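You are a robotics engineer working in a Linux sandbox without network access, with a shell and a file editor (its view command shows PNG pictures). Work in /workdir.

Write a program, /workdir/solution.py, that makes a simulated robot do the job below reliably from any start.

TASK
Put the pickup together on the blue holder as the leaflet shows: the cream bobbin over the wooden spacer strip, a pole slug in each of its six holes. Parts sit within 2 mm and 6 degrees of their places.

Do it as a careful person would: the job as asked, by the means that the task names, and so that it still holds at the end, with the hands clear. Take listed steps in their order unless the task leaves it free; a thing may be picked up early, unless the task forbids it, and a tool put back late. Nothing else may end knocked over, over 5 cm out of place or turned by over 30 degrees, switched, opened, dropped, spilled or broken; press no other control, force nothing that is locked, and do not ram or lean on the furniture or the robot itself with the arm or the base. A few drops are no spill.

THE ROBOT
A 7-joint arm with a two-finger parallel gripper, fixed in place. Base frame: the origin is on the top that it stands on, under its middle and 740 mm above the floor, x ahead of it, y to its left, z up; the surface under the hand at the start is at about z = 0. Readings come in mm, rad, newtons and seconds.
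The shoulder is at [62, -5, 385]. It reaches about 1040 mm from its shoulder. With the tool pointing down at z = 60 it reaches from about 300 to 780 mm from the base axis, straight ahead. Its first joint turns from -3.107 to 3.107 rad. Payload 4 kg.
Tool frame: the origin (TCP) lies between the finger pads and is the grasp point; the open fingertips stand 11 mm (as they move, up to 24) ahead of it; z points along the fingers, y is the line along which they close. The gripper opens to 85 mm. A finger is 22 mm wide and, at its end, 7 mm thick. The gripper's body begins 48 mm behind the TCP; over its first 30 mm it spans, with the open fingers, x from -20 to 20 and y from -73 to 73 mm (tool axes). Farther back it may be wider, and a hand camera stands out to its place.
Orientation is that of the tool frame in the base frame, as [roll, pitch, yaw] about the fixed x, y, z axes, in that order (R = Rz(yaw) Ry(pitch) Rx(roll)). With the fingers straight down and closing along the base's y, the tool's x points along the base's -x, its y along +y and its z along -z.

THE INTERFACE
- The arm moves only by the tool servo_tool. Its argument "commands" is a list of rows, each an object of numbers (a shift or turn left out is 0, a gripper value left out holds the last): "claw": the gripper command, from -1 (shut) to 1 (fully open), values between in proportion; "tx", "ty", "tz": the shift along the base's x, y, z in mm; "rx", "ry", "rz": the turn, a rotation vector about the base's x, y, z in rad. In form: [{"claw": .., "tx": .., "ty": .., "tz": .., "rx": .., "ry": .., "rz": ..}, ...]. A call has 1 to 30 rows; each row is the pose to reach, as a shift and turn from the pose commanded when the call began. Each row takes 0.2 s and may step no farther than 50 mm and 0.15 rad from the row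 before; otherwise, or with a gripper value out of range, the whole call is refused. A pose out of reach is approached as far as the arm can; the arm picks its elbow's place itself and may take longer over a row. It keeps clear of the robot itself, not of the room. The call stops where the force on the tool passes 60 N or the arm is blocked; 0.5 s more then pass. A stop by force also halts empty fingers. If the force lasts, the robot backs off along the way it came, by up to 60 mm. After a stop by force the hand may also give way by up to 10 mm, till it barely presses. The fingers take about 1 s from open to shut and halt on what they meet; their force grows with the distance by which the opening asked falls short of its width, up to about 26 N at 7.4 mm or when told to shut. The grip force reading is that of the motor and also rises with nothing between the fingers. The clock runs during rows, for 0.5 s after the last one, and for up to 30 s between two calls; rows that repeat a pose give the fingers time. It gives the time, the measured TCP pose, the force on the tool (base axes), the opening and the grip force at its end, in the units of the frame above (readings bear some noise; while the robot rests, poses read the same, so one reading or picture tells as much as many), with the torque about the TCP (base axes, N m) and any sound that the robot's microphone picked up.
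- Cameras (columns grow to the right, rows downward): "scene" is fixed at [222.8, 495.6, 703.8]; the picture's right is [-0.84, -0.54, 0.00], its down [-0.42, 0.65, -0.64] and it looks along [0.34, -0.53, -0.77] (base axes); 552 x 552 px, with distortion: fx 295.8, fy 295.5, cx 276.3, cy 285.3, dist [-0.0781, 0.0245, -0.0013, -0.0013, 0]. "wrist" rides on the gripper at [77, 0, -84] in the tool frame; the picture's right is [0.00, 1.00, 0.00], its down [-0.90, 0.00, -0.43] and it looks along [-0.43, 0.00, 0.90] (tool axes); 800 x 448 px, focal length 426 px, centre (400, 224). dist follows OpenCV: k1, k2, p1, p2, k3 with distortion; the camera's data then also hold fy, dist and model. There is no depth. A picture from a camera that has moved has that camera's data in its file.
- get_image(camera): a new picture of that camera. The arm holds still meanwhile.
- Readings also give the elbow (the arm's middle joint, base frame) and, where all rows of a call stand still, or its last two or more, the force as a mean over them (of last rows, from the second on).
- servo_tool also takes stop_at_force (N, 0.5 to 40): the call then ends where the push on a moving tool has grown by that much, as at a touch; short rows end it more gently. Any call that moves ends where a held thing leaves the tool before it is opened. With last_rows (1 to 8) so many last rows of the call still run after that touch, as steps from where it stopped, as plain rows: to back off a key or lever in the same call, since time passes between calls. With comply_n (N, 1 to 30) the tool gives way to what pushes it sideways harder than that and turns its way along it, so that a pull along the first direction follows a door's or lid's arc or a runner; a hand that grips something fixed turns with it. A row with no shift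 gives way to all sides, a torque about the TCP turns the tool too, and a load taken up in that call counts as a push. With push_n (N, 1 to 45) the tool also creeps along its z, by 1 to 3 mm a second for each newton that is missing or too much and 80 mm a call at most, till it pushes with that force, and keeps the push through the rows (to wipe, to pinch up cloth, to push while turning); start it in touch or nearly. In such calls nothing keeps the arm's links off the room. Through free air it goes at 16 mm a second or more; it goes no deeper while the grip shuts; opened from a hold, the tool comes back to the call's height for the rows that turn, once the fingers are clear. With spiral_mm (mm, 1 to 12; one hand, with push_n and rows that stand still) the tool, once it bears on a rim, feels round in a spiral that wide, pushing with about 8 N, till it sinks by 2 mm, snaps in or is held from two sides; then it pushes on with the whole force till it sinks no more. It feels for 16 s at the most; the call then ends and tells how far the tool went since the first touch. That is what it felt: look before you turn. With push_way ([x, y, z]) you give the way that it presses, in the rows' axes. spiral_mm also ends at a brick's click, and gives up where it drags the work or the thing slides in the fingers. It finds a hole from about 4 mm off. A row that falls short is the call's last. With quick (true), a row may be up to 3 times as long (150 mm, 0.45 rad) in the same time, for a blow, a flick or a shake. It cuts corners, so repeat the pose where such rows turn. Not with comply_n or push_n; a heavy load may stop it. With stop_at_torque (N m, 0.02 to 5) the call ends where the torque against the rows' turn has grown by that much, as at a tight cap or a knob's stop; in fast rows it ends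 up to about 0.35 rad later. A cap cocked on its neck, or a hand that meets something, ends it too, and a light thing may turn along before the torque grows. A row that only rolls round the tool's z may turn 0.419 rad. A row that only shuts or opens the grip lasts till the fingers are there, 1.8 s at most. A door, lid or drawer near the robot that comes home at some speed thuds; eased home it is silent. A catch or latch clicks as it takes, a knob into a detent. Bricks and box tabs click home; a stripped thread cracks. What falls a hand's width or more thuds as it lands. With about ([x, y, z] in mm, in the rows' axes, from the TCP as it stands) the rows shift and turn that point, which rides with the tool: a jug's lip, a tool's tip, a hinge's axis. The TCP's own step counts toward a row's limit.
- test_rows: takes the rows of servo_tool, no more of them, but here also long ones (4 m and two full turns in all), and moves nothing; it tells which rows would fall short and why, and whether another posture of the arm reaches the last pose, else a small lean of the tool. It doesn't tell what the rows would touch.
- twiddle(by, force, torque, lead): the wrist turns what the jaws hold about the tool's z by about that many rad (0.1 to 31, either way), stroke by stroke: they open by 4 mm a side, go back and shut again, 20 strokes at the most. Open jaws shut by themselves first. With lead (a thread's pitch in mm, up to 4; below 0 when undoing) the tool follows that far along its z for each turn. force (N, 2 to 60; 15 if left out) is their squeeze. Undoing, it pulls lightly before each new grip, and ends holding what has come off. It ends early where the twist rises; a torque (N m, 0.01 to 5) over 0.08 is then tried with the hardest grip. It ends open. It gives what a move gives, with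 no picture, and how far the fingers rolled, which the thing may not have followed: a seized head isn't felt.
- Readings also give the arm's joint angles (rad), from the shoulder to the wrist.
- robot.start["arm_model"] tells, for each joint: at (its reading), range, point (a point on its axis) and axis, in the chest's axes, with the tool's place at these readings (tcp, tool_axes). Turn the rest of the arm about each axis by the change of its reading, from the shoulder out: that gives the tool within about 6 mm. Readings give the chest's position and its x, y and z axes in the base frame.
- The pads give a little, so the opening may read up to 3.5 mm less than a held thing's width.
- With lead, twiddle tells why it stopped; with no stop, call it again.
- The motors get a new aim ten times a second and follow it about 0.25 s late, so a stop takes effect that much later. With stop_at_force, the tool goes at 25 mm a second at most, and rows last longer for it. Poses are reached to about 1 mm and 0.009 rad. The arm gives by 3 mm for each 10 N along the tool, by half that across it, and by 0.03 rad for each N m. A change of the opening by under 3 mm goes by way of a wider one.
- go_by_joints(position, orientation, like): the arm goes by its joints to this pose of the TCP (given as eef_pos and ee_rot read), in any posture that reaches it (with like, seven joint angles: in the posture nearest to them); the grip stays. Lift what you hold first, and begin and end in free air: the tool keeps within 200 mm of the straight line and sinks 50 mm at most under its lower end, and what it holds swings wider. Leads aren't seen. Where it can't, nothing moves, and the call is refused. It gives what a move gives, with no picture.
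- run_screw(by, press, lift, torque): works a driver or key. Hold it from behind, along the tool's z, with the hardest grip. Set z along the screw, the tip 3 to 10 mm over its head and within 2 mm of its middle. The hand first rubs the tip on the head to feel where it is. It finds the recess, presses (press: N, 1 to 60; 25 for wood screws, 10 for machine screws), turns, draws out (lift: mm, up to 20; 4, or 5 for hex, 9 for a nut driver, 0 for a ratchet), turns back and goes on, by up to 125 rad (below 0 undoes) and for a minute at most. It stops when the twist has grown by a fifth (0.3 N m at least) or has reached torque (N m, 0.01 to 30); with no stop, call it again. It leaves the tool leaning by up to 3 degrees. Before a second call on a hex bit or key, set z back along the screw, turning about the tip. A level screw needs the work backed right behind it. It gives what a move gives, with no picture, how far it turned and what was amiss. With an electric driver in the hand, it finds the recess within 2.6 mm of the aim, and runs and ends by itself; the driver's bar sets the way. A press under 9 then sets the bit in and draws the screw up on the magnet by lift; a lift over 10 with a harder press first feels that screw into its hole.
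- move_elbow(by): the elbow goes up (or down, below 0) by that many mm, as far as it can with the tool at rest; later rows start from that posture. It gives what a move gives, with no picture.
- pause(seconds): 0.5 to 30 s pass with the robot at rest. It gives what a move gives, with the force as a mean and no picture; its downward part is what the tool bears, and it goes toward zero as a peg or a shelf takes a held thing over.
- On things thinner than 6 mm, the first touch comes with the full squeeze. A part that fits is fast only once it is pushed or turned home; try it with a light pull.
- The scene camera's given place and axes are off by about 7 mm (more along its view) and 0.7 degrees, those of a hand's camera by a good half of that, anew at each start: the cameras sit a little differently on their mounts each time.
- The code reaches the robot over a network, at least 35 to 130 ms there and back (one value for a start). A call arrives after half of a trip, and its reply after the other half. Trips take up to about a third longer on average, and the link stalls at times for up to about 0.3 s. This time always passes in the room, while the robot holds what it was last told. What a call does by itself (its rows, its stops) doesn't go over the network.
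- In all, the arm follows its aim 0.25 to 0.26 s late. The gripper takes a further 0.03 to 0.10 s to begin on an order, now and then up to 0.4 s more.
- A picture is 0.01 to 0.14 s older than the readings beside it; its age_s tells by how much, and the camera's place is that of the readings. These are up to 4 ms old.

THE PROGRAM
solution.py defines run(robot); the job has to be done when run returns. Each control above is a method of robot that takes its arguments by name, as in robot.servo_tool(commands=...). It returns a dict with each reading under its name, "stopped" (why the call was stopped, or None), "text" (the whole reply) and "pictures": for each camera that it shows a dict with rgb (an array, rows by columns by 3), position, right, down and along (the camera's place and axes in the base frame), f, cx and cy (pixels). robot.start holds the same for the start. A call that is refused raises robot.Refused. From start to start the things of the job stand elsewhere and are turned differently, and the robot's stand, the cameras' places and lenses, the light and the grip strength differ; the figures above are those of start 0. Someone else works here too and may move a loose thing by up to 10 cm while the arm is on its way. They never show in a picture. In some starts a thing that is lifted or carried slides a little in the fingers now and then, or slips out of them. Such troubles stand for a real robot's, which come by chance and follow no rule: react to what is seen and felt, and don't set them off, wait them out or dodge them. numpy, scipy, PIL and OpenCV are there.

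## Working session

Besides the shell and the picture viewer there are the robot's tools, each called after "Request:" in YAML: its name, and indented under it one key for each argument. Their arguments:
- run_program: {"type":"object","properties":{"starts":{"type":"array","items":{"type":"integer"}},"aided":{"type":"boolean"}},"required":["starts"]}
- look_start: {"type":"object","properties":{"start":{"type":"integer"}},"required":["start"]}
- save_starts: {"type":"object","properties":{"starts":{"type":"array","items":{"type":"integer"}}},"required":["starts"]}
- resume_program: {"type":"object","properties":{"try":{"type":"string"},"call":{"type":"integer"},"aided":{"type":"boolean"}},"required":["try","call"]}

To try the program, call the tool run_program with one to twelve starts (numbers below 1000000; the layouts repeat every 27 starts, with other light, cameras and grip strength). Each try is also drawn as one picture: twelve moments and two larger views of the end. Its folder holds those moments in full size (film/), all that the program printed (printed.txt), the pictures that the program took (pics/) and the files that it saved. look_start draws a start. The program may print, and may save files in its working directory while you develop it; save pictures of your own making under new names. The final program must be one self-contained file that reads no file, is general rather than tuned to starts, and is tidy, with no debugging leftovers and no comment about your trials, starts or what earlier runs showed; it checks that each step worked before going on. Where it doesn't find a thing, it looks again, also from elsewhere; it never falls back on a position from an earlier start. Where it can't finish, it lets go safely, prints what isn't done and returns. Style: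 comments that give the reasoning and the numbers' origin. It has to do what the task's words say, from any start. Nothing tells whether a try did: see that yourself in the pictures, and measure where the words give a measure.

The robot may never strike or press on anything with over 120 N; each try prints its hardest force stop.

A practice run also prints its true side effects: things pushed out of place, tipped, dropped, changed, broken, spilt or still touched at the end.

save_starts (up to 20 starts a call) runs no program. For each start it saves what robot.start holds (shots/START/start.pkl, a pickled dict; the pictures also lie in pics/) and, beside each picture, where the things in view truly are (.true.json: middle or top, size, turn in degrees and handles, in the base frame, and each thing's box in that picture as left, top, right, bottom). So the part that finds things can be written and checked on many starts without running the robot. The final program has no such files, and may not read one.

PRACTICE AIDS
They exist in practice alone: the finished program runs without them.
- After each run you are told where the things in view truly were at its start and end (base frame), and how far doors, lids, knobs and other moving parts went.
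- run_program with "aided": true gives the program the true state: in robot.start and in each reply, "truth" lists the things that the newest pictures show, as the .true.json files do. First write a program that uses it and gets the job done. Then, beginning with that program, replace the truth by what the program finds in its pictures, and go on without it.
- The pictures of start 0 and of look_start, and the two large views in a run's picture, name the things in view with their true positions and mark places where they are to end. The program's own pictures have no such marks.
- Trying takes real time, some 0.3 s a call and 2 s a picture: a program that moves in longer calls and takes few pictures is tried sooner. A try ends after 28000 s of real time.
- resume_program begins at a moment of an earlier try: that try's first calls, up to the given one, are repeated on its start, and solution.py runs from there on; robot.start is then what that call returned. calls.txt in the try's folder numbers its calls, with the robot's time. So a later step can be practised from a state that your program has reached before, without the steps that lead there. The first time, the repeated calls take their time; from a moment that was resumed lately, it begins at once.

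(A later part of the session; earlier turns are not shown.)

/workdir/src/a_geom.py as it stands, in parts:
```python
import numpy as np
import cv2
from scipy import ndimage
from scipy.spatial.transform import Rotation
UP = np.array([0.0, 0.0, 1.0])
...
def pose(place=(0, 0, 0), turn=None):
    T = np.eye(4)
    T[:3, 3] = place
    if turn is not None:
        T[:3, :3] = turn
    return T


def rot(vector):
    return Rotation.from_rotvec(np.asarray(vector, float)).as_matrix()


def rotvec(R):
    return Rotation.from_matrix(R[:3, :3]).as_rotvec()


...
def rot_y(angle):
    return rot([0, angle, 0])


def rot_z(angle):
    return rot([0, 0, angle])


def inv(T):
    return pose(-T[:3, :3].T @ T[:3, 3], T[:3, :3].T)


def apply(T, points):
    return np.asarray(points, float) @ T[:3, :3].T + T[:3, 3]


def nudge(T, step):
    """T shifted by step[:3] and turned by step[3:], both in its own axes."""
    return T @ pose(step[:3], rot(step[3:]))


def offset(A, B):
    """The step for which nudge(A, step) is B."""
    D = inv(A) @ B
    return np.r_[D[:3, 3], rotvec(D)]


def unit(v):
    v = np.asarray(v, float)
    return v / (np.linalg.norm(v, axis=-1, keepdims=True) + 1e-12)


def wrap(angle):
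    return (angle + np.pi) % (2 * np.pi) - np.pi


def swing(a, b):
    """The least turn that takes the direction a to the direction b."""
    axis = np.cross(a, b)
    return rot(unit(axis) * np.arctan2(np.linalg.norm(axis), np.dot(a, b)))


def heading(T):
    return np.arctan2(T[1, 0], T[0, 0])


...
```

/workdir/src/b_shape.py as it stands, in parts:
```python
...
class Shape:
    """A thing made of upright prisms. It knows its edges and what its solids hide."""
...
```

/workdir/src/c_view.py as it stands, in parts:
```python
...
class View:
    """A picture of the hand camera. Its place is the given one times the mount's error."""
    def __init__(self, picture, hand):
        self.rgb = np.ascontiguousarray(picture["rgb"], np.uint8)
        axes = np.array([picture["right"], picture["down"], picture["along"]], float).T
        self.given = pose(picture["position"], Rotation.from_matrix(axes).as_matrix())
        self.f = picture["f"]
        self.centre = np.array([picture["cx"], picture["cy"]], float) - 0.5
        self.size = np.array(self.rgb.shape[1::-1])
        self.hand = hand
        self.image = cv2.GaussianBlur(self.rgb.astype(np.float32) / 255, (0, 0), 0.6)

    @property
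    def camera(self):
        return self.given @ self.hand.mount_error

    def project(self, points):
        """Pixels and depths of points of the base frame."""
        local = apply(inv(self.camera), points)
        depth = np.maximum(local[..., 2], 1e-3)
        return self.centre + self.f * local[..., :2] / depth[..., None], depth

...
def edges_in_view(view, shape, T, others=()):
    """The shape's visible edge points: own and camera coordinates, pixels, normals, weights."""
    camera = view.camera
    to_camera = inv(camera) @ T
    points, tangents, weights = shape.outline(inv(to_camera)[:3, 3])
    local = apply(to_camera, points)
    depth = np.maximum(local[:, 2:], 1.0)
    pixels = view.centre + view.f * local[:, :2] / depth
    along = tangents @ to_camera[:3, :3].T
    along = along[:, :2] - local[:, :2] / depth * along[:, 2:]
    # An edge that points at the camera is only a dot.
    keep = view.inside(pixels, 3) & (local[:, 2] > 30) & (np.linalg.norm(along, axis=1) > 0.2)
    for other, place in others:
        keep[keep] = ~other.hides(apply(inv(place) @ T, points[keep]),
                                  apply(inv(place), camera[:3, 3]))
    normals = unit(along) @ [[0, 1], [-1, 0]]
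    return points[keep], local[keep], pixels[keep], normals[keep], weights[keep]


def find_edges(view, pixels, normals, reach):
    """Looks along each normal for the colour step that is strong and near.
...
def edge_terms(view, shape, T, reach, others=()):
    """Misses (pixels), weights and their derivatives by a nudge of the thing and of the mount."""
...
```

View /tmp/m1.png

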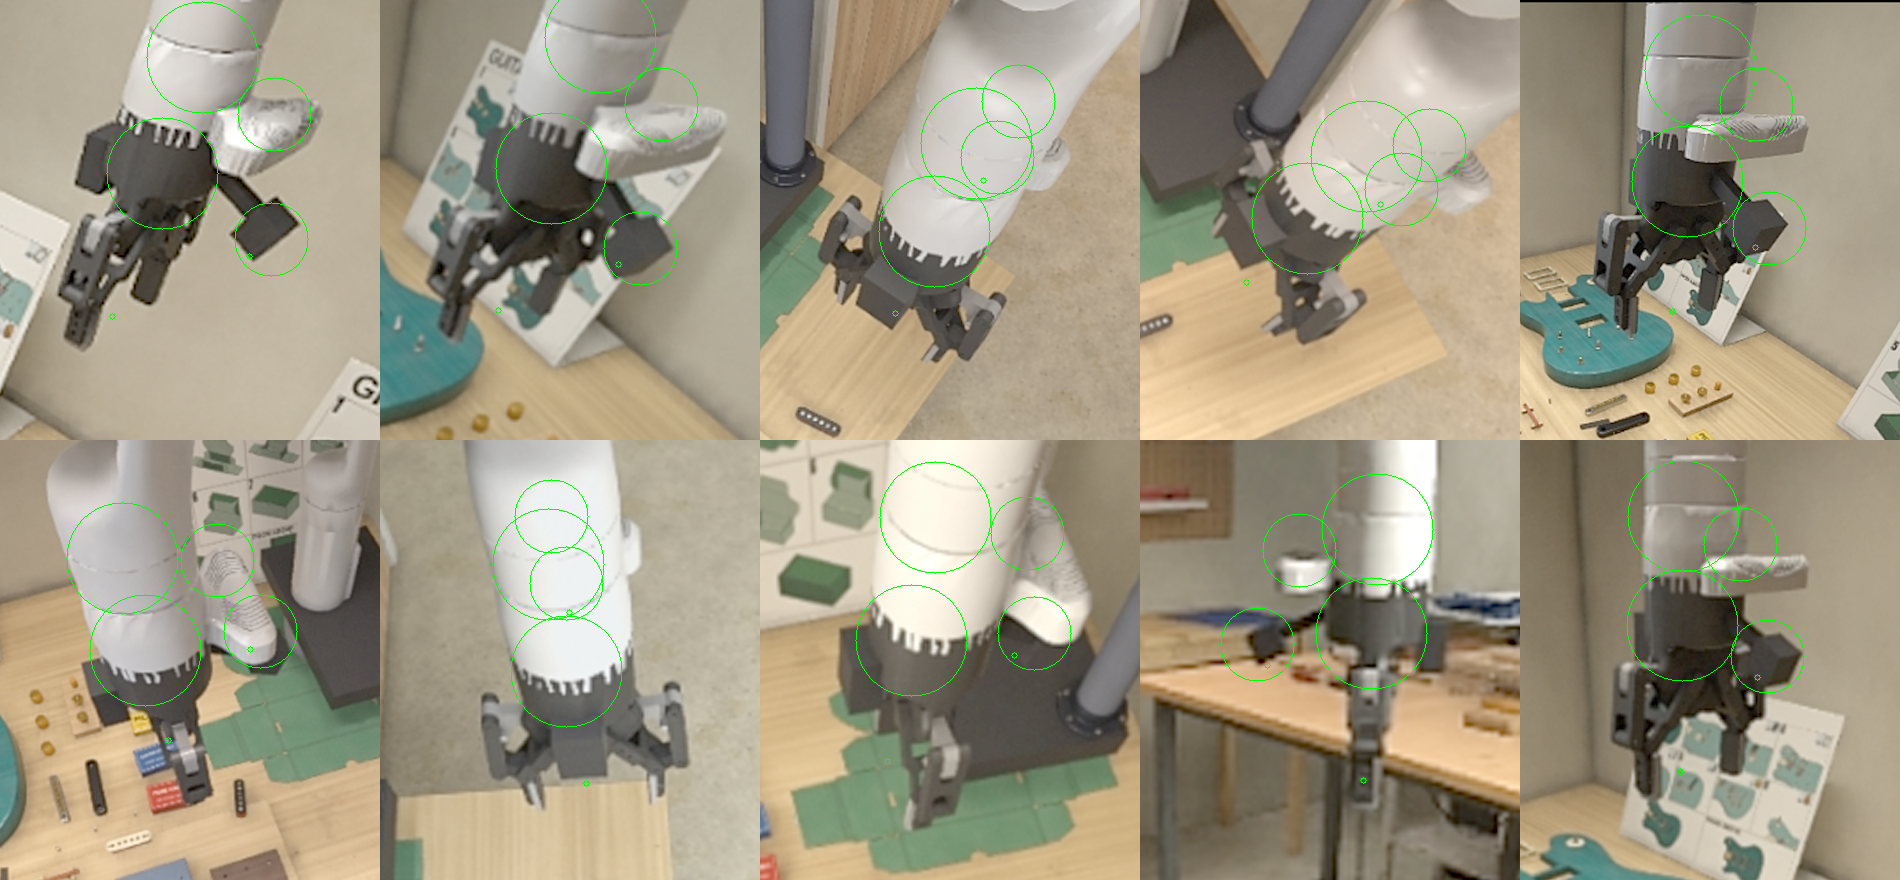

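```bash
cd /workdir; cat > src/d_fit.py <<'E'


def fit(shape, T, views, reaches=(6, 4, 3, 2, 1.5, 1.5), others=(), prior=None, spread=None):
    """Moves the pose T till the shape's edges lie on those of the pictures.

    reaches: how far (pixels) edges are looked for, round by round. prior and spread: a pose
    that is expected, and how far (mm and rad, own axes) the thing may be from it.
    """
    prior = T if prior is None else prior
    # Misses of neighbouring edge points go together, so that each counts as 1 pixel of error.
    pull = np.diag(1 / np.square(np.r_[10, 10, 10, 0.5, 0.5, 0.5] if spread is None else spread))
    for reach in reaches:
        normal, right = pull.copy(), pull @ offset(T, prior)
        for view in views:
            miss, weights, clear, by_thing, _ = edge_terms(view, shape, T, reach, others)
            weights = weights * clear / (1 + (miss / (0.35 * reach)) ** 2)
            normal += by_thing.T @ (by_thing * weights[:, None])
            right += by_thing.T @ (weights * miss)
        T = nudge(T, np.linalg.solve(normal, right))
    return T


def match(shape, T, views, others=(), least=12):
    """The share of the shape's edges, 0 to 1, that the pictures show where they should be."""
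    found = total = 0.0
    for view in views:
        _, _, pixels, normals, weights = edges_in_view(view, shape, T, others)
        miss, clear = find_edges(view, pixels, normals, 1.5)
        found += (weights * clear * np.exp(-(miss / 1.0) ** 2)).sum()
        total += weights.sum()
    return found / max(total, least)


def calibrate(hand, things, views, reaches):
    """Fits the camera's mount error together with the poses of things that stand still.

    things: pairs of shape and pose; gives the new poses. The pictures have to come from
    several sides, since only a turn of the hand tells the two apart.
    """
    poses = [T for _, T in things]
    size = 6 * len(things) + 6
    for reach in reaches:
        # The mount is off by about 4 mm and 0.007 rad; things move little in one round.
        pull = 1 / np.square(np.r_[np.tile([5, 5, 5, 0.1, 0.1, 0.1], len(things)),
                                   4, 4, 4, 0.007, 0.007, 0.007])
        normal, right = np.diag(pull), np.zeros(size)
        right[-6:] = pull[-6:] * offset(hand.mount_error, np.eye(4))
        for k, (shape, _) in enumerate(things):
            index = np.r_[6 * k:6 * k + 6, size - 6:size]
            for view in views:
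                miss, weights, clear, by_thing, by_mount = edge_terms(view, shape, poses[k], reach)
                weights = weights * clear / (1 + (miss / (0.35 * reach)) ** 2)
                both = np.c_[by_thing, by_mount]
                normal[np.ix_(index, index)] += both.T @ (both * weights[:, None])
                right[index] += both.T @ (weights * miss)
        step = np.linalg.solve(normal, right).reshape(-1, 6)
        poses = [nudge(T, s) for T, s in zip(poses, step)]
        hand.mount_error = nudge(hand.mount_error, step[-1])
    return poses
E
python3 - <<'E'
s=open('/workdir/src/c_view.py').read()
s=s.replace('''        self.hand = hand
        self.image = cv2.GaussianBlur(self.rgb.astype(np.float32) / 255, (0, 0), 0.6)
''','''        self.hand = hand
        self.fingers = gripper_shape(hand.width)

    @cached_property
    def image(self):
        return cv2.GaussianBlur(self.rgb.astype(np.float32) / 255, (0, 0), 0.6)

    @property
    def tool(self):
        """The tool's pose; steadier than the pose among the readings."""
        return self.given @ inv(CAMERA)
''')
s=s.replace('''    for other, place in others:
        keep[keep]''','''    for other, place in (*others, (view.fingers, view.tool)):
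        keep[keep]''')
open('/workdir/src/c_view.py','w').write(s)
s=open('/workdir/src/a_geom.py').read()
s=s.replace("import numpy as np\nimport cv2\n","from functools import cached_property\n\nimport cv2\nimport numpy as np\n")
open('/workdir/src/a_geom.py','w').write(s)
E
cat > src/e_hand.py <<'E'


# ---------------------------------------------------------------------------------------------
# The arm and its hand.
# ---------------------------------------------------------------------------------------------

# The hand camera's nominal place in the tool frame, as the pictures' data give it.
CAMERA = pose([76.85, 0, -85.3], rot_y(np.radians(-25.5)) @ rot_z(np.pi / 2))
# From arm_model: shoulder, lengths of upper arm and forearm, wrist joint to TCP.
SHOULDER = np.array([60.0, 0.0, 385.0])
UPPER_ARM, FOREARM, WRIST = 421.0, 314.0, 309.5
POINT_DOWN = np.diag([-1.0, 1.0, -1.0])
OPEN = 85.0


def tip_ahead(width):
    """How far the fingertips stand ahead of the TCP at an opening (felt on a flat top)."""
    return float(np.interp(width, [0, 8, 21, 32, 42, 53, 64, 75, 85],
                           [24.2, 24.4, 24.2, 23.6, 22.5, 20.7, 18.1, 14.8, 11.0]))


def gripper_shape(width):
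    """Pads, fingers and links in the tool frame, outlined from the hand camera's pictures."""
    shape, tip, inner = Shape(), tip_ahead(width), width / 2
    for s in (1, -1):
        shape.box((-11.3, 11.3), (s * (inner - 0.4), s * (inner + 7.5)), (tip - 38, tip + 0.4))
        shape.box((-11, 11), (s * (inner + 7), s * (inner + 14)), (tip - 20, tip - 6), 0, 0)
        shape.box((-13, 13), (s * (inner + 2), s * (inner + 20)), (tip - 48, tip - 18), 0, 0)
        shape.box((-20, 20), (s * (inner + 1), s * 75), (tip - 75, tip - 40), 0, 0)
    return shape


def tool_turn(yaw, tilt=(0.0, 0.0)):
    """The tool turned by yaw about the vertical, then tilted by a level rotation vector."""
    return rot([*tilt, 0]) @ rot_z(yaw) @ POINT_DOWN


def yaw_and_tilt(T):
    tilt = swing(-UP, T[:3, 2])
    return heading(tilt.T @ T[:3, :3] @ POINT_DOWN), rotvec(tilt)[:2]


def wrist_of(T):
    return T[:3, 3] - WRIST * T[:3, 2] - SHOULDER


def bearing(T):
    """The direction from the shoulder to the wrist, seen from above."""
    wrist = wrist_of(T)
    return np.arctan2(wrist[1], wrist[0])


def spin_of(T):
    """About the last joint's angle: 0 with the camera away from the robot, +-pi toward it."""
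    return wrap(yaw_and_tilt(T)[0] - bearing(T) + np.pi)


def reachable(T):
    """Whether the arm gets there with its elbow up and some room to its joints' limits."""
    wrist = wrist_of(T)
    far = np.linalg.norm(wrist)
    if not 262 < far < UPPER_ARM + FOREARM - 12:
        return False
    bend = np.arccos((far ** 2 + FOREARM ** 2 - UPPER_ARM ** 2) / (2 * far * FOREARM))
    forearm = rot(unit(np.cross(UP, wrist)) * bend) @ wrist / far
    # The sixth joint ends at 2.04 rad, and near 0 the wrist would have to flip. The last joint
    # ends at 3.05 rad; the elbow makes up for the rest, unless the arm is stretched.
    return (0.3 < np.arccos(forearm @ T[:3, 2]) < 1.9
            and (far < 660 or abs(spin_of(T)) < 2.8))


class Hand:
    """Moves the tool to poses of the base frame and keeps the newest readings."""

    def __init__(self, robot):
        self.robot = robot
        self.mount_error = np.eye(4)
        self.spin = robot.start["joint angles"][6]
        self.read(robot.start)

    def read(self, reply):
        self.pose = pose(reply["eef_pos"], Rotation.from_euler("xyz", reply["ee_rot"]).as_matrix())
        self.spin += wrap(spin_of(self.pose) - self.spin)
        self.width = reply["width"]
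        self.force = np.array(reply.get("mean force", reply["wrist_force"]), float)
        self.stopped = reply["stopped"]
        self.text = reply["text"]

    def look(self):
        view = View(self.robot.get_image(camera="wrist")["pictures"]["wrist"], self)
        self.pose = view.tool
        return view

    def spin_for(self, T):
        """The last joint's angle at T, never by way of its end stop."""
        near = self.spin + wrap(spin_of(T) - self.spin)
        return near if abs(near) < np.pi + 0.25 else spin_of(T)

    def way(self, T, pace=40.0):
        """Poses from here to T, one for each row, eased in and out."""
        (yaw0, tilt0), (_, tilt1) = yaw_and_tilt(self.pose), yaw_and_tilt(T)
        turn = self.spin_for(T) - self.spin + wrap(bearing(T) - bearing(self.pose))
        shift = T[:3, 3] - self.pose[:3, 3]
        # A row may turn by 0.15 rad; easing makes the middle rows a quarter longer.
        angle = np.hypot(turn, np.linalg.norm(tilt1 - tilt0))
        count = int(np.ceil(max(np.linalg.norm(shift) / pace, angle / 0.11, 1e-6)))
        share = np.arange(1, count + 1) / count
        share -= 0.2 * np.sin(2 * np.pi * share) / (2 * np.pi)
        return [pose(self.pose[:3, 3] + s * shift,
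                     tool_turn(yaw0 + s * turn, tilt0 + s * (tilt1 - tilt0))) for s in share]

    def rows(self, poses):
        return [dict(zip(("tx", "ty", "tz", "rx", "ry", "rz"), map(float, np.r_[
            T[:3, 3] - self.pose[:3, 3], rotvec(T[:3, :3] @ self.pose[:3, :3].T)])))
            for T in poses]

    def servo(self, poses, **options):
        self.read(self.robot.servo_tool(commands=self.rows(poses), **options))

    def go(self, T, pace=40.0):
        """Through free air to T. Tells whether the tool got there."""
        poses = self.way(T, pace)
        # Rows are turns from the call's start, so that one call has to stay under half a turn.
        for part in np.array_split(np.arange(len(poses)), -(-len(poses) // 24)):
            self.servo([poses[k] for k in part])
            if self.stopped:
                break
        miss = offset(self.pose, T)
        return np.linalg.norm(miss[:3]) < 6 and np.linalg.norm(miss[3:]) < 0.04

    def grip(self, width):
        claw = float(np.clip(width / (OPEN / 2) - 1, -1, 1))
        self.read(self.robot.servo_tool(commands=[{"claw": claw}]))
E
cat > tools/lib.py <<'E'
import glob
def source(upto='z'):
    return ''.join(open(f).read() for f in sorted(glob.glob('/workdir/src/*.py')) if f.split('/')[-1][0]<=upto)
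E
cat > tools/dataset_run.py <<'E'

import pickle
def aim_at(point,far,yaw,tilt):
    R=tool_turn(yaw,tilt)
    return pose(point-R@(CAMERA[:3,3]+far*CAMERA[:3,2]),R)
BODY=np.array([(0,45,0,15),(0,-45,0,15),(0,50,-50,26),(0,-50,-50,26),(81,0,-97,28),(0,0,-110,45),(-50,0,-105,28),(56,30,-150,25),(56,-30,-150,25),(0,0,-180,48),(0,0,-260,50)],float)
def run(robot):
    hand=Hand(robot); log=[]; truth={}
    def shot(tag):
        g=robot.get_image(camera='wrist'); w=g['pictures']['wrist']
        for t in g.get('truth',[]): truth[(t['name'],tuple(t['centre']))]=t
        log.append(dict(tag=tag,pic=w,width=hand.width))
    for t in robot.start['truth']: truth[(t['name'],tuple(t['centre']))]=t
    sp=[t for t in truth.values() if t['name']=='spacer strip'][0]
    Rb=rot_z(np.radians(sp['yaw'])); B=pose(np.array(sp['centre'])*[1,1,0]-Rb@[-140,64,0],Rb)
    def safe(T):
        p=apply(inv(B)@T,BODY[:,:3]); r=BODY[:,3]+20
        return not ((p[:,0]-r<-228)&(p[:,2]-r<270)&(p[:,1]-r<80)).any()
    def visit(tag,pt,far,spin,pitch):
        pt=apply(B,pt); best=None
        az=np.arctan2(pt[1],pt[0]-60)
        for ds in (0,.3,-.3,.6,-.6):
          for out in (0,.15,.3,.45,-.15,-.3):
            for df in (0,40,80):
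                yaw=spin+ds+az-np.pi
                tilt=pitch*np.array([-np.sin(yaw),np.cos(yaw)])+out*np.array([np.sin(az),-np.cos(az)])
                T=aim_at(pt,far+df,yaw,tilt); c=abs(ds)+2*abs(out)+df/100
                if (best is None or c<best[0]) and reachable(T) and safe(T): best=(c,T)
        if best is None: print('none',tag,pt); return
        T=best[1]
        if not all(safe(q) for q in hand.way(T)):
            hand.go(pose(hand.pose[:3,3]*[1,1,0]+[0,0,max(hand.pose[2,3],250)],hand.pose[:3,:3]))
            if not all(safe(q) for q in hand.way(T)): print('skip',tag); return
        if not hand.go(T): print('short',tag,offset(hand.pose,T).round(2),hand.stopped)
        shot(tag)
    s=1 if hand.spin>0 else -1
    hand.go(pose(hand.pose[:3,3]*[1,1,0]+[0,0,320],hand.pose[:3,:3]))
    for pt,spin in (((0,0,0),2.4),((200,0,0),2.0),((200,0,0),.8),((0,0,0),0),((-200,60,0),-.5),((-200,-60,0),-1.6)):
        visit('high',pt,430,s*spin,.15)
    for spin,pitch in ((-2.5,0),(-1.5,.35),(-.5,-.25),(.5,.3),(1.5,-.25),(2.5,.1)):
        visit('cal',(0,0,25),185,s*spin,pitch)
    for y,spin,d in ((140,1.7,1),(30,0,-1),(-80,-1.7,1)):
        for x in (-190,-95,0,95,180,260)[::d]:
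            visit('mid',(x,y,0),250,s*spin,.2)
    pickle.dump(dict(log=log,truth=list(truth.values()),B=B),open('log.pkl','wb'))
E
cat > tools/mk.sh <<'E'
#!/bin/bash
# mk.sh [extra file] -> solution.py
cd /workdir; cat src/*.py $@ > solution.py; python3 -m py_compile solution.py
E
chmod +x tools/mk.sh; tools/mk.sh tools/dataset_run.py; python3 - <<'E'
exec(open('/workdir/solution.py').read())
print(CAMERA.round(3))
T=aim_at(np.array([500,0,0.]),250,0,.2*np.array([0,1])); print((T@CAMERA)[:3,2])
T=aim_at(np.array([500,0,0.]),250,0,.2*np.array([0,-1])); print(T[:3,2])
E
```

```text
[[  0.     -0.903  -0.431  76.85 ]
 [  1.      0.      0.      0.   ]
 [  0.     -0.431   0.903 -85.3  ]
 [  0.      0.      0.      1.   ]]
[ 0.24261352  0.         -0.97012302]
[ 0.19866933  0.         -0.98006658]
```

Request:
run_program:
  starts: [0,3,4]
  aided: true

```text
start 0: the program ran to its end; ended at 60 s after 60 calls; force stops 0; side effects: none; picture: runs/012_start0/film.png
truly, at the start (base frame, mm): pickup baseplate middle [710.0, -7.0, 16.0], turned 159.0 degrees; bar magnet middle [580.0, 135.0, 2.0], turned 120.0 degrees; spacer strip middle [665.0, -197.0, 19.0], turned 135.0 degrees; black bobbin middle [480.0, -43.0, 15.0], turned -39.0 degrees; cream bobbin middle [449.0, 193.0, 6.0], turned -160.0 degrees; pole slug middle [513.0, -144.0, 7.0], turned 8.0 degrees; pole slug middle [557.0, -227.0, 7.0], turned -1.0 degrees; pole slug middle [483.0, 106.0, 16.0], turned 43.0 degrees; pole slug middle [560.0, 106.0, 16.0], turned 96.0 degrees; pole slug middle [626.0, 25.0, 16.0], turned 41.0 degrees; pole slug middle [710.0, -85.0, 16.0], turned -55.0 degrees; pickup holder middle [612.0, -53.0, 20.0], turned 135.0 degrees; knob box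 middle [463.0, -109.0, 11.0], turned 131.0 degrees; pickup parts board middle [612.0, -53.0, 9.0], turned 135.0 degrees; tailpiece middle [502.0, -233.0, 7.0], turned 132.0 degrees; string box middle [408.0, -165.0, 9.0], turned 138.0 degrees
truly, at the end (base frame, mm): pickup baseplate middle [710.0, -7.0, 16.0], turned 159.0 degrees; bar magnet middle [580.0, 135.0, 2.0], turned 120.0 degrees; spacer strip middle [665.0, -197.0, 19.0], turned 135.0 degrees; black bobbin middle [480.0, -43.0, 15.0], turned -39.0 degrees; cream bobbin middle [449.0, 193.0, 6.0], turned -160.0 degrees; pole slug middle [483.0, 106.0, 16.0], turned 43.0 degrees; pole slug middle [560.0, 106.0, 16.0], turned 96.0 degrees; green mailer left front ear middle [334.0, 27.0, 2.0], turned to -0.0 degrees (shut 90.0, open 0.0); green mailer front wall middle [252.0, 111.0, 2.0], turned to 0.0 degrees (shut 90.0, open 0.0); pickup parts board middle [612.0, -53.0, 9.0], turned 135.0 degrees; pickup holder middle [612.0, -53.0, 20.0], turned 135.0 degrees; knob box middle [463.0, -109.0, 11.0], turned 131.0 degrees; green mailer left outer wall middle [286.0, -38.0, 2.0], turned to -0.0 degrees (shut 90.0, open 0.0); green mailer left wall top middle [310.0, -62.0, 2.0], turned to -0.0 degrees (shut 90.0, open 0.0); green mailer left inner wall middle [333.0, -85.0, 2.0], turned to -0.0 degrees (shut 90.0, open 0.0); green mailer right front ear middle [168.0, 193.0, 2.0], turned to -0.0 degrees (shut 90.0, open 0.0)
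truly, parts that move: green mailer left front ear turns from 90 (shut) to 0 (open) degrees: -0 at the start, -0 to -0 on the way, -0 at the end; green mailer left inner wall turns from 90 (shut) to 0 (open) degrees: -0 at the start, -0 to -0 on the way, -0 at the end; green mailer left wall top turns from 90 (shut) to 0 (open) degrees: -0 at the start, -0 to -0 on the way, -0 at the end; green mailer left outer wall turns from 90 (shut) to 0 (open) degrees: -0 at the start, -0 to -0 on the way, -0 at the end; green mailer left back ear turns from 90 (shut) to 0 (open) degrees: 0 at the start, 0 to 0 on the way, 0 at the end; green mailer front wall turns from 90 (shut) to 0 (open) degrees: 0 at the start, 0 to 0 on the way, 0 at the end; green mailer back wall turns from 90 (shut) to 0 (open) degrees: -0 at the start, -0 to -0 on the way, -0 at the end; green mailer right front ear turns from 90 (shut) to 0 (open) degrees: -0 at the start, -0 to -0 on the way, -0 at the end
skip mid

start 3: the program ran to its end; ended at 63 s after 59 calls; force stops 0; side effects: none; picture: runs/012_start3/film.png
truly, at the start (base frame, mm): pickup baseplate middle [636.0, 444.0, 20.0], turned -76.0 degrees; bar magnet middle [618.0, 240.0, 2.0], turned 9.0 degrees; spacer strip middle [660.0, 331.0, 19.0], turned -180.0 degrees; black bobbin middle [342.0, 318.0, 15.0], turned 35.0 degrees; cream bobbin middle [601.0, 283.0, 6.0], turned -175.0 degrees; pole slug middle [500.0, 300.0, 7.0], turned 141.0 degrees; pole slug middle [581.0, 339.0, 16.0], turned 30.0 degrees; thumbwheel middle [560.0, 20.0, 25.0], turned 180.0 degrees; switch tip middle [560.0, -20.0, 23.0], turned 180.0 degrees; thumbwheel middle [560.0, 60.0, 25.0], turned 180.0 degrees; thumbwheel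 block middle [560.0, 20.0, 15.0], turned 180.0 degrees; pick tin middle [455.0, 96.0, 9.0], turned 178.0 degrees; dome knob middle [633.0, -26.0, 9.0], turned -180.0 degrees; dome knob middle [633.0, 32.0, 9.0], turned -180.0 degrees; string box middle [455.0, 172.0, 9.0], turned -177.0 degrees; dome knob middle [633.0, 90.0, 9.0], turned -180.0 degrees
truly, at the end (base frame, mm): pickup baseplate middle [636.0, 444.0, 20.0], turned -76.0 degrees; spacer strip middle [660.0, 331.0, 19.0], turned -180.0 degrees; cream bobbin middle [601.0, 283.0, 6.0], turned -175.0 degrees; pole slug middle [281.0, 434.0, 7.0], turned -78.0 degrees; green mailer left front ear middle [267.0, 256.0, 2.0], turned to -0.0 degrees (shut 90.0, open 0.0); green mailer front wall middle [150.0, 257.0, 2.0], turned to 0.0 degrees (shut 90.0, open 0.0); pickup parts board middle [520.0, 395.0, 9.0], turned -180.0 degrees; pickup holder middle [520.0, 395.0, 20.0], turned -180.0 degrees; green mailer left outer wall middle [279.0, 175.0, 2.0], turned to -0.0 degrees (shut 90.0, open 0.0); green mailer left wall top middle [313.0, 175.0, 2.0], turned to -0.0 degrees (shut 90.0, open 0.0); green mailer left inner wall middle [346.0, 175.0, 2.0], turned to -0.0 degrees (shut 90.0, open 0.0); green mailer right front ear middle [33.0, 256.0, 2.0], turned to -0.0 degrees (shut 90.0, open 0.0); green mailer middle [150.0, 175.0, 2.0], turned 180.0 degrees; string box middle [455.0, 172.0, 9.0], turned -177.0 degrees; green mailer left back ear middle [267.0, 94.0, 2.0], turned to 0.0 degrees (shut 90.0, open 0.0); green mailer right outer wall middle [21.0, 175.0, 2.0], turned to -0.0 degrees (shut 90.0, open 0.0)
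truly, parts that move: green mailer left front ear turns from 90 (shut) to 0 (open) degrees: -0 at the start, -0 to -0 on the way, -0 at the end; green mailer left inner wall turns from 90 (shut) to 0 (open) degrees: -0 at the start, -0 to -0 on the way, -0 at the end; green mailer left wall top turns from 90 (shut) to 0 (open) degrees: -0 at the start, -0 to -0 on the way, -0 at the end; green mailer front wall turns from 90 (shut) to 0 (open) degrees: 0 at the start, 0 to 0 on the way, 0 at the end; green mailer left outer wall turns from 90 (shut) to 0 (open) degrees: -0 at the start, -0 to -0 on the way, -0 at the end; green mailer left back ear turns from 90 (shut) to 0 (open) degrees: 0 at the start, 0 to 0 on the way, 0 at the end; green mailer back wall turns from 90 (shut) to 0 (open) degrees: -0 at the start, -0 to -0 on the way, -0 at the end; green mailer right front ear turns from 90 (shut) to 0 (open) degrees: -0 at the start, -0 to -0 on the way, -0 at the end
skip mid
skip mid

start 4: the program ran to its end; ended at 35 s after 37 calls; force stops 0; side effects: none; picture: runs/012_start4/film.png
truly, at the start (base frame, mm): pickup baseplate middle [484.0, -71.0, 11.0], turned 140.0 degrees; bar magnet middle [579.0, -61.0, 16.0], turned -34.0 degrees; spacer strip middle [524.0, -56.0, 19.0], turned 135.0 degrees; black bobbin middle [203.0, 111.0, 8.0], turned -132.0 degrees; cream bobbin middle [619.0, -11.0, 15.0], turned -152.0 degrees; pole slug middle [327.0, 326.0, 7.0], turned -22.0 degrees; pole slug middle [619.0, 97.0, 7.0], turned 42.0 degrees; pole slug middle [332.0, 90.0, 2.0], turned 138.0 degrees; pole slug middle [577.0, 26.0, 16.0], turned -167.0 degrees; pole slug middle [506.0, 162.0, 16.0], turned 80.0 degrees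; pole slug middle [475.0, 247.0, 7.0], turned -134.0 degrees; pickup holder middle [470.0, 89.0, 20.0], turned 135.0 degrees; pickup parts board middle [470.0, 89.0, 9.0], turned 135.0 degrees; green mailer left front ear middle [150.0, 193.0, 2.0], turned to -0.0 degrees (shut 90.0, open 0.0); green mailer front wall middle [78.0, 286.0, 2.0], turned to 0.0 degrees (shut 90.0, open 0.0)
truly, at the end (base frame, mm): pickup baseplate middle [484.0, -71.0, 11.0], turned 140.0 degrees; bar magnet middle [579.0, -61.0, 16.0], turned -34.0 degrees; spacer strip middle [524.0, -56.0, 19.0], turned 135.0 degrees; black bobbin middle [203.0, 111.0, 8.0], turned -132.0 degrees; cream bobbin middle [619.0, -11.0, 15.0], turned -152.0 degrees; pole slug middle [619.0, 97.0, 7.0], turned 42.0 degrees; pole slug middle [332.0, 90.0, 2.0], turned 138.0 degrees; pole slug middle [577.0, 26.0, 16.0], turned -167.0 degrees; pole slug middle [506.0, 162.0, 16.0], turned 80.0 degrees; pole slug middle [475.0, 247.0, 7.0], turned -134.0 degrees; leaflet middle [797.0, -227.0, 133.0], turned 138.0 degrees; pickup holder middle [470.0, 89.0, 20.0], turned 135.0 degrees; pickup parts board middle [470.0, 89.0, 9.0], turned 135.0 degrees; saddle bridge middle [405.0, -136.0, 7.0], turned 138.0 degrees; tailpiece middle [361.0, -92.0, 7.0], turned 132.0 degrees; guitar body middle [524.0, -386.0, 32.0], turned 135.0 degrees
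truly, parts that move: green mailer left front ear turns from 90 (shut) to 0 (open) degrees: -0 at the start, -0 to -0 on the way, -0 at the end; green mailer front wall turns from 90 (shut) to 0 (open) degrees: 0 at the start, 0 to 0 on the way, 0 at the end; green mailer left outer wall turns from 90 (shut) to 0 (open) degrees: -0 at the start, -0 to -0 on the way, -0 at the end; green mailer left wall top turns from 90 (shut) to 0 (open) degrees: -0 at the start, -0 to -0 on the way, -0 at the end; green mailer left inner wall turns from 90 (shut) to 0 (open) degrees: 0 at the start, 0 to 0 on the way, 0 at the end
skip cal
skip cal
skip cal
skip cal
skip cal
skip cal
skip mid
skip mid
skip mid
skip mid
skip mid
skip mid
skip mid
skip mid
skip mid
skip mid
skip mid
skip mid
skip mid
skip mid
skip mid
skip mid
skip mid
skip mid
```

```bash
cd /workdir; ls runs; tail runs/01[2-4]*/printed.txt
```

```text
002_start1
004_start4
005_start4
006_start4
007_start5
008_start5
009_start5
010_start5
011_start5
012_start0
012_start3
012_start4
==> runs/012_start0/printed.txt <==
skip mid

==> runs/012_start3/printed.txt <==
skip mid
skip mid

==> runs/012_start4/printed.txt <==
skip mid
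skip mid
skip mid
skip mid
skip mid
skip mid
skip mid
skip mid
skip mid
skip mid
```

```bash
cd /workdir; cat > tools/ds.py <<'E'
import sys,pickle,time,glob
sys.path.insert(0,'/workdir/tools')
from lib import source
exec(source())
np.set_printoptions(precision=2,suppress=True,linewidth=200)
class FakeHand:
    def __init__(s): s.mount_error=np.eye(4); s.width=85
def load(path):
    d=pickle.load(open(path+'/log.pkl','rb')); h=FakeHand(); V=[]
    for l in d['log']:
        h.width=l['width']; v=View(l['pic'],h); v.tag=l['tag']; V.append(v)
    return d,h,V
E
python3 - <<'E'
exec(open('/workdir/tools/ds.py').read())
ims=[]
for s in (0,3):
    d,h,V=load(f'/workdir/runs/012_start{s}')
    for i in (4,5,12,17,22,26):
        ims.append(cv2.resize(V[i].rgb[...,::-1],(640,358),interpolation=cv2.INTER_AREA))
cv2.imwrite('/tmp/m1.png',np.vstack([np.hstack(ims[k:k+3]) for k in range(0,12,3)]))
E
```

```text
(no output)
```

View /tmp/m1.png

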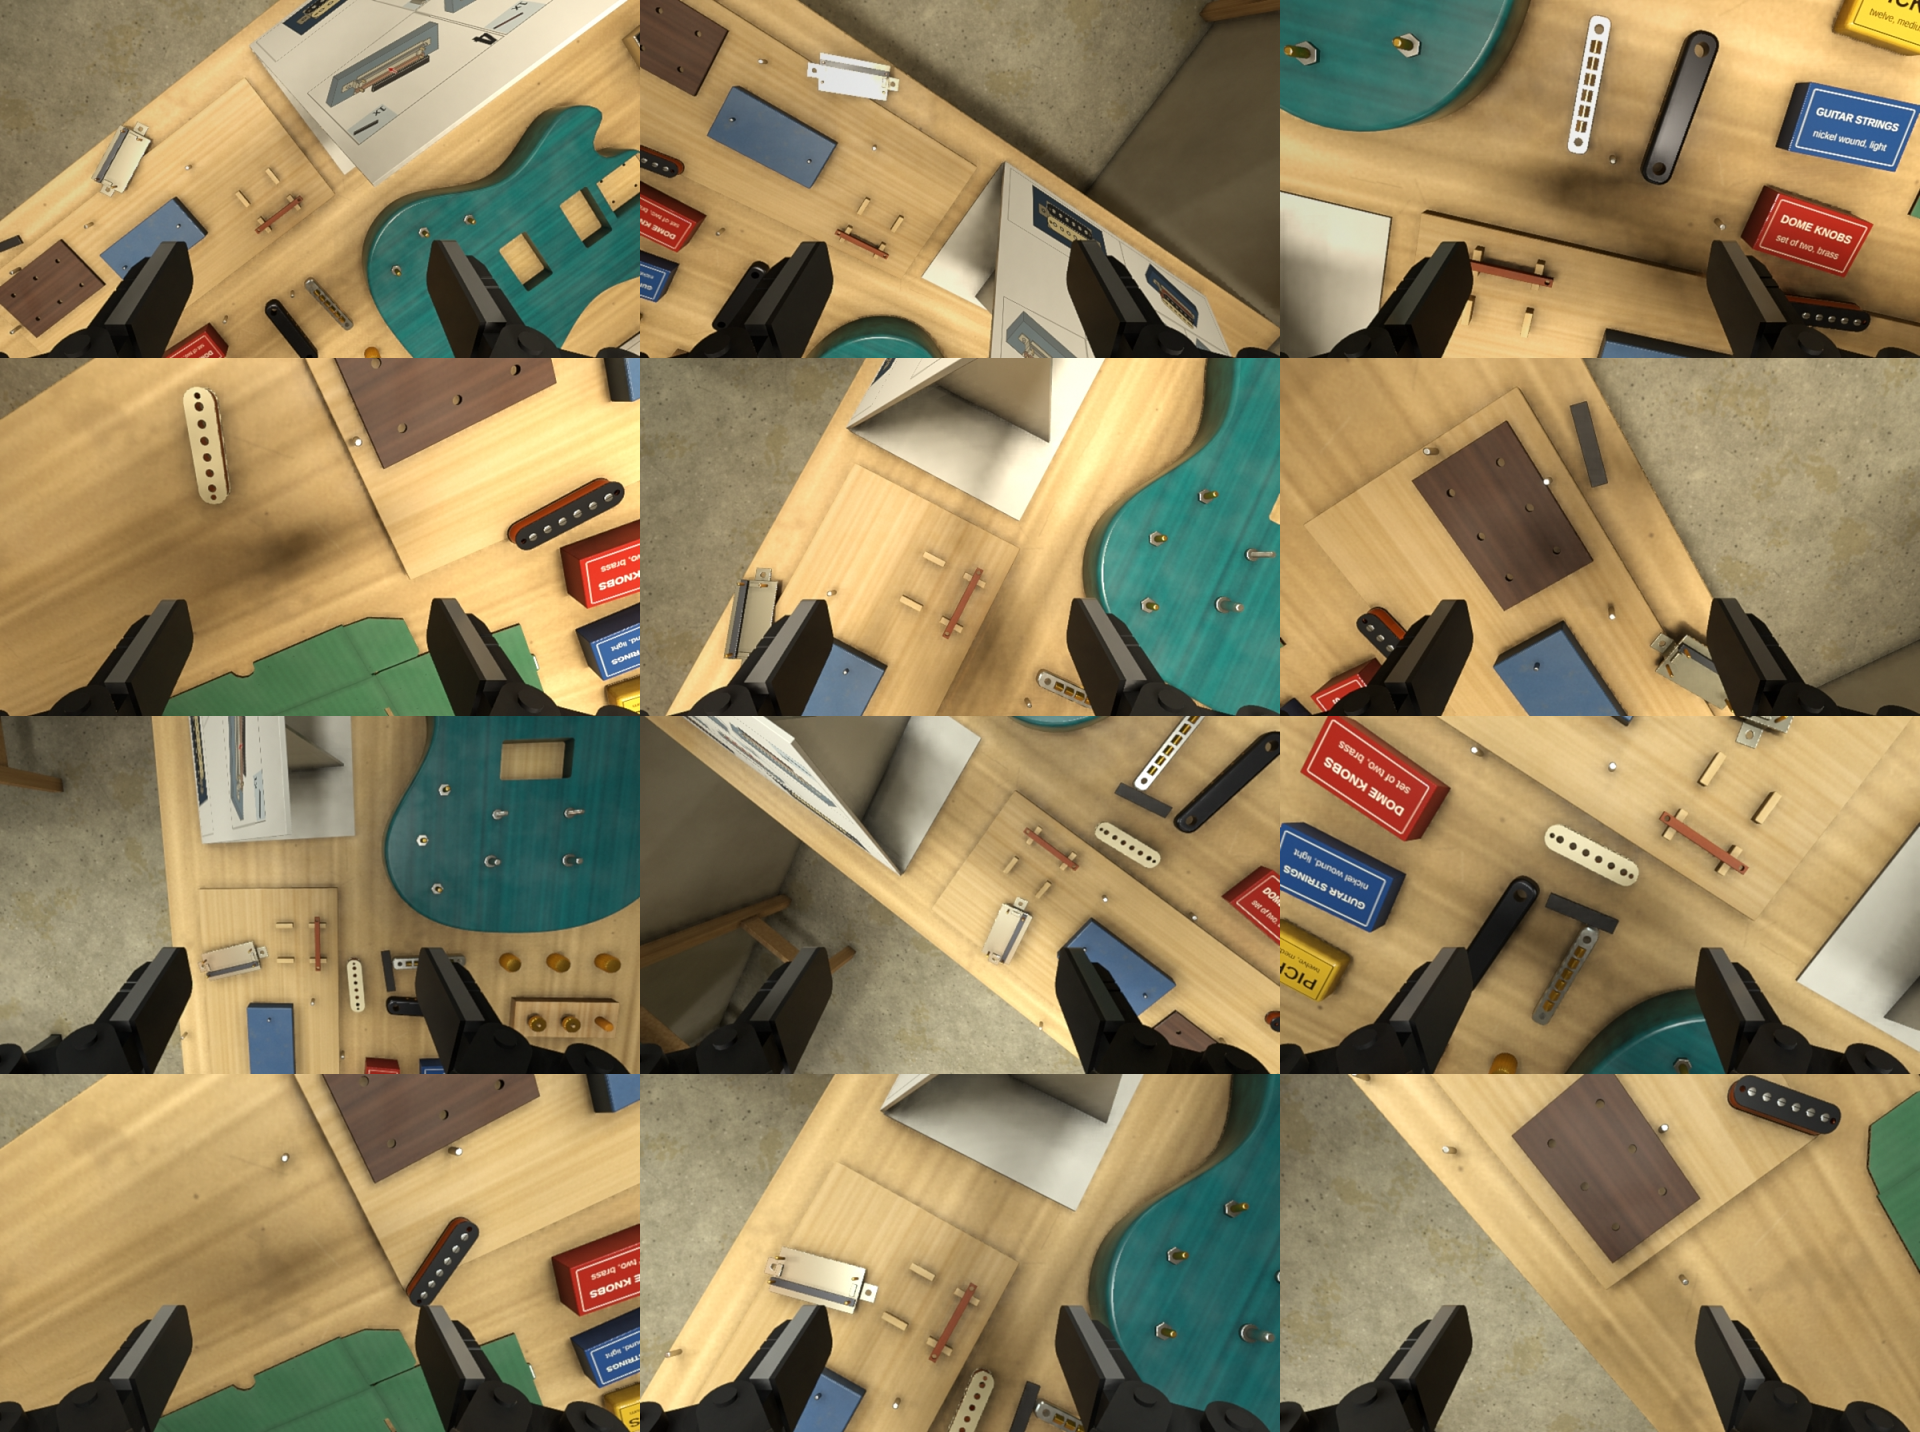

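```bash
cd /workdir; cat > /tmp/t.py <<'E'
exec(open('/workdir/tools/ds.py').read())
W=np.zeros((900,1800,3),np.uint8)
for k,s in enumerate((0,3,4)):
    d,h,V=load(f'/workdir/runs/012_start{s}')
    I=np.concatenate([v.image[:300:2,::2].reshape(-1,3) for v in V])+0.01
    a=np.log(I[:,0]/I[:,1]); b=np.log(I[:,1]/I[:,2]); g=I[:,1]
    for j,(x,y,rx,ry) in enumerate(((g,b,(0,1),(-.2,1)),(g,a,(0,1),(-.2,.6)),(a,b,(-.2,.8),(-.2,1)))):
        Hh=np.histogram2d(y,x,(300,600),(ry,rx))[0]
        im=cv2.applyColorMap((np.log1p(Hh)*28).clip(0,255).astype(np.uint8)[::-1],cv2.COLORMAP_INFERNO)
        for t in np.arange(-.2,1.01,.1):
            cv2.putText(im,'%.1f'%t,(0,int(300-(t-ry[0])/(ry[1]-ry[0])*300)),0,.35,(0,255,0)); cv2.putText(im,'%.1f'%t,(int((t-rx[0])/(rx[1]-rx[0])*600),295),0,.35,(0,255,0))
        W[k*300:k*300+300,j*600:j*600+600]=im
cv2.imwrite('/tmp/m1.png',W)
E
python3 /tmp/t.py
```

```text
(no output)
```

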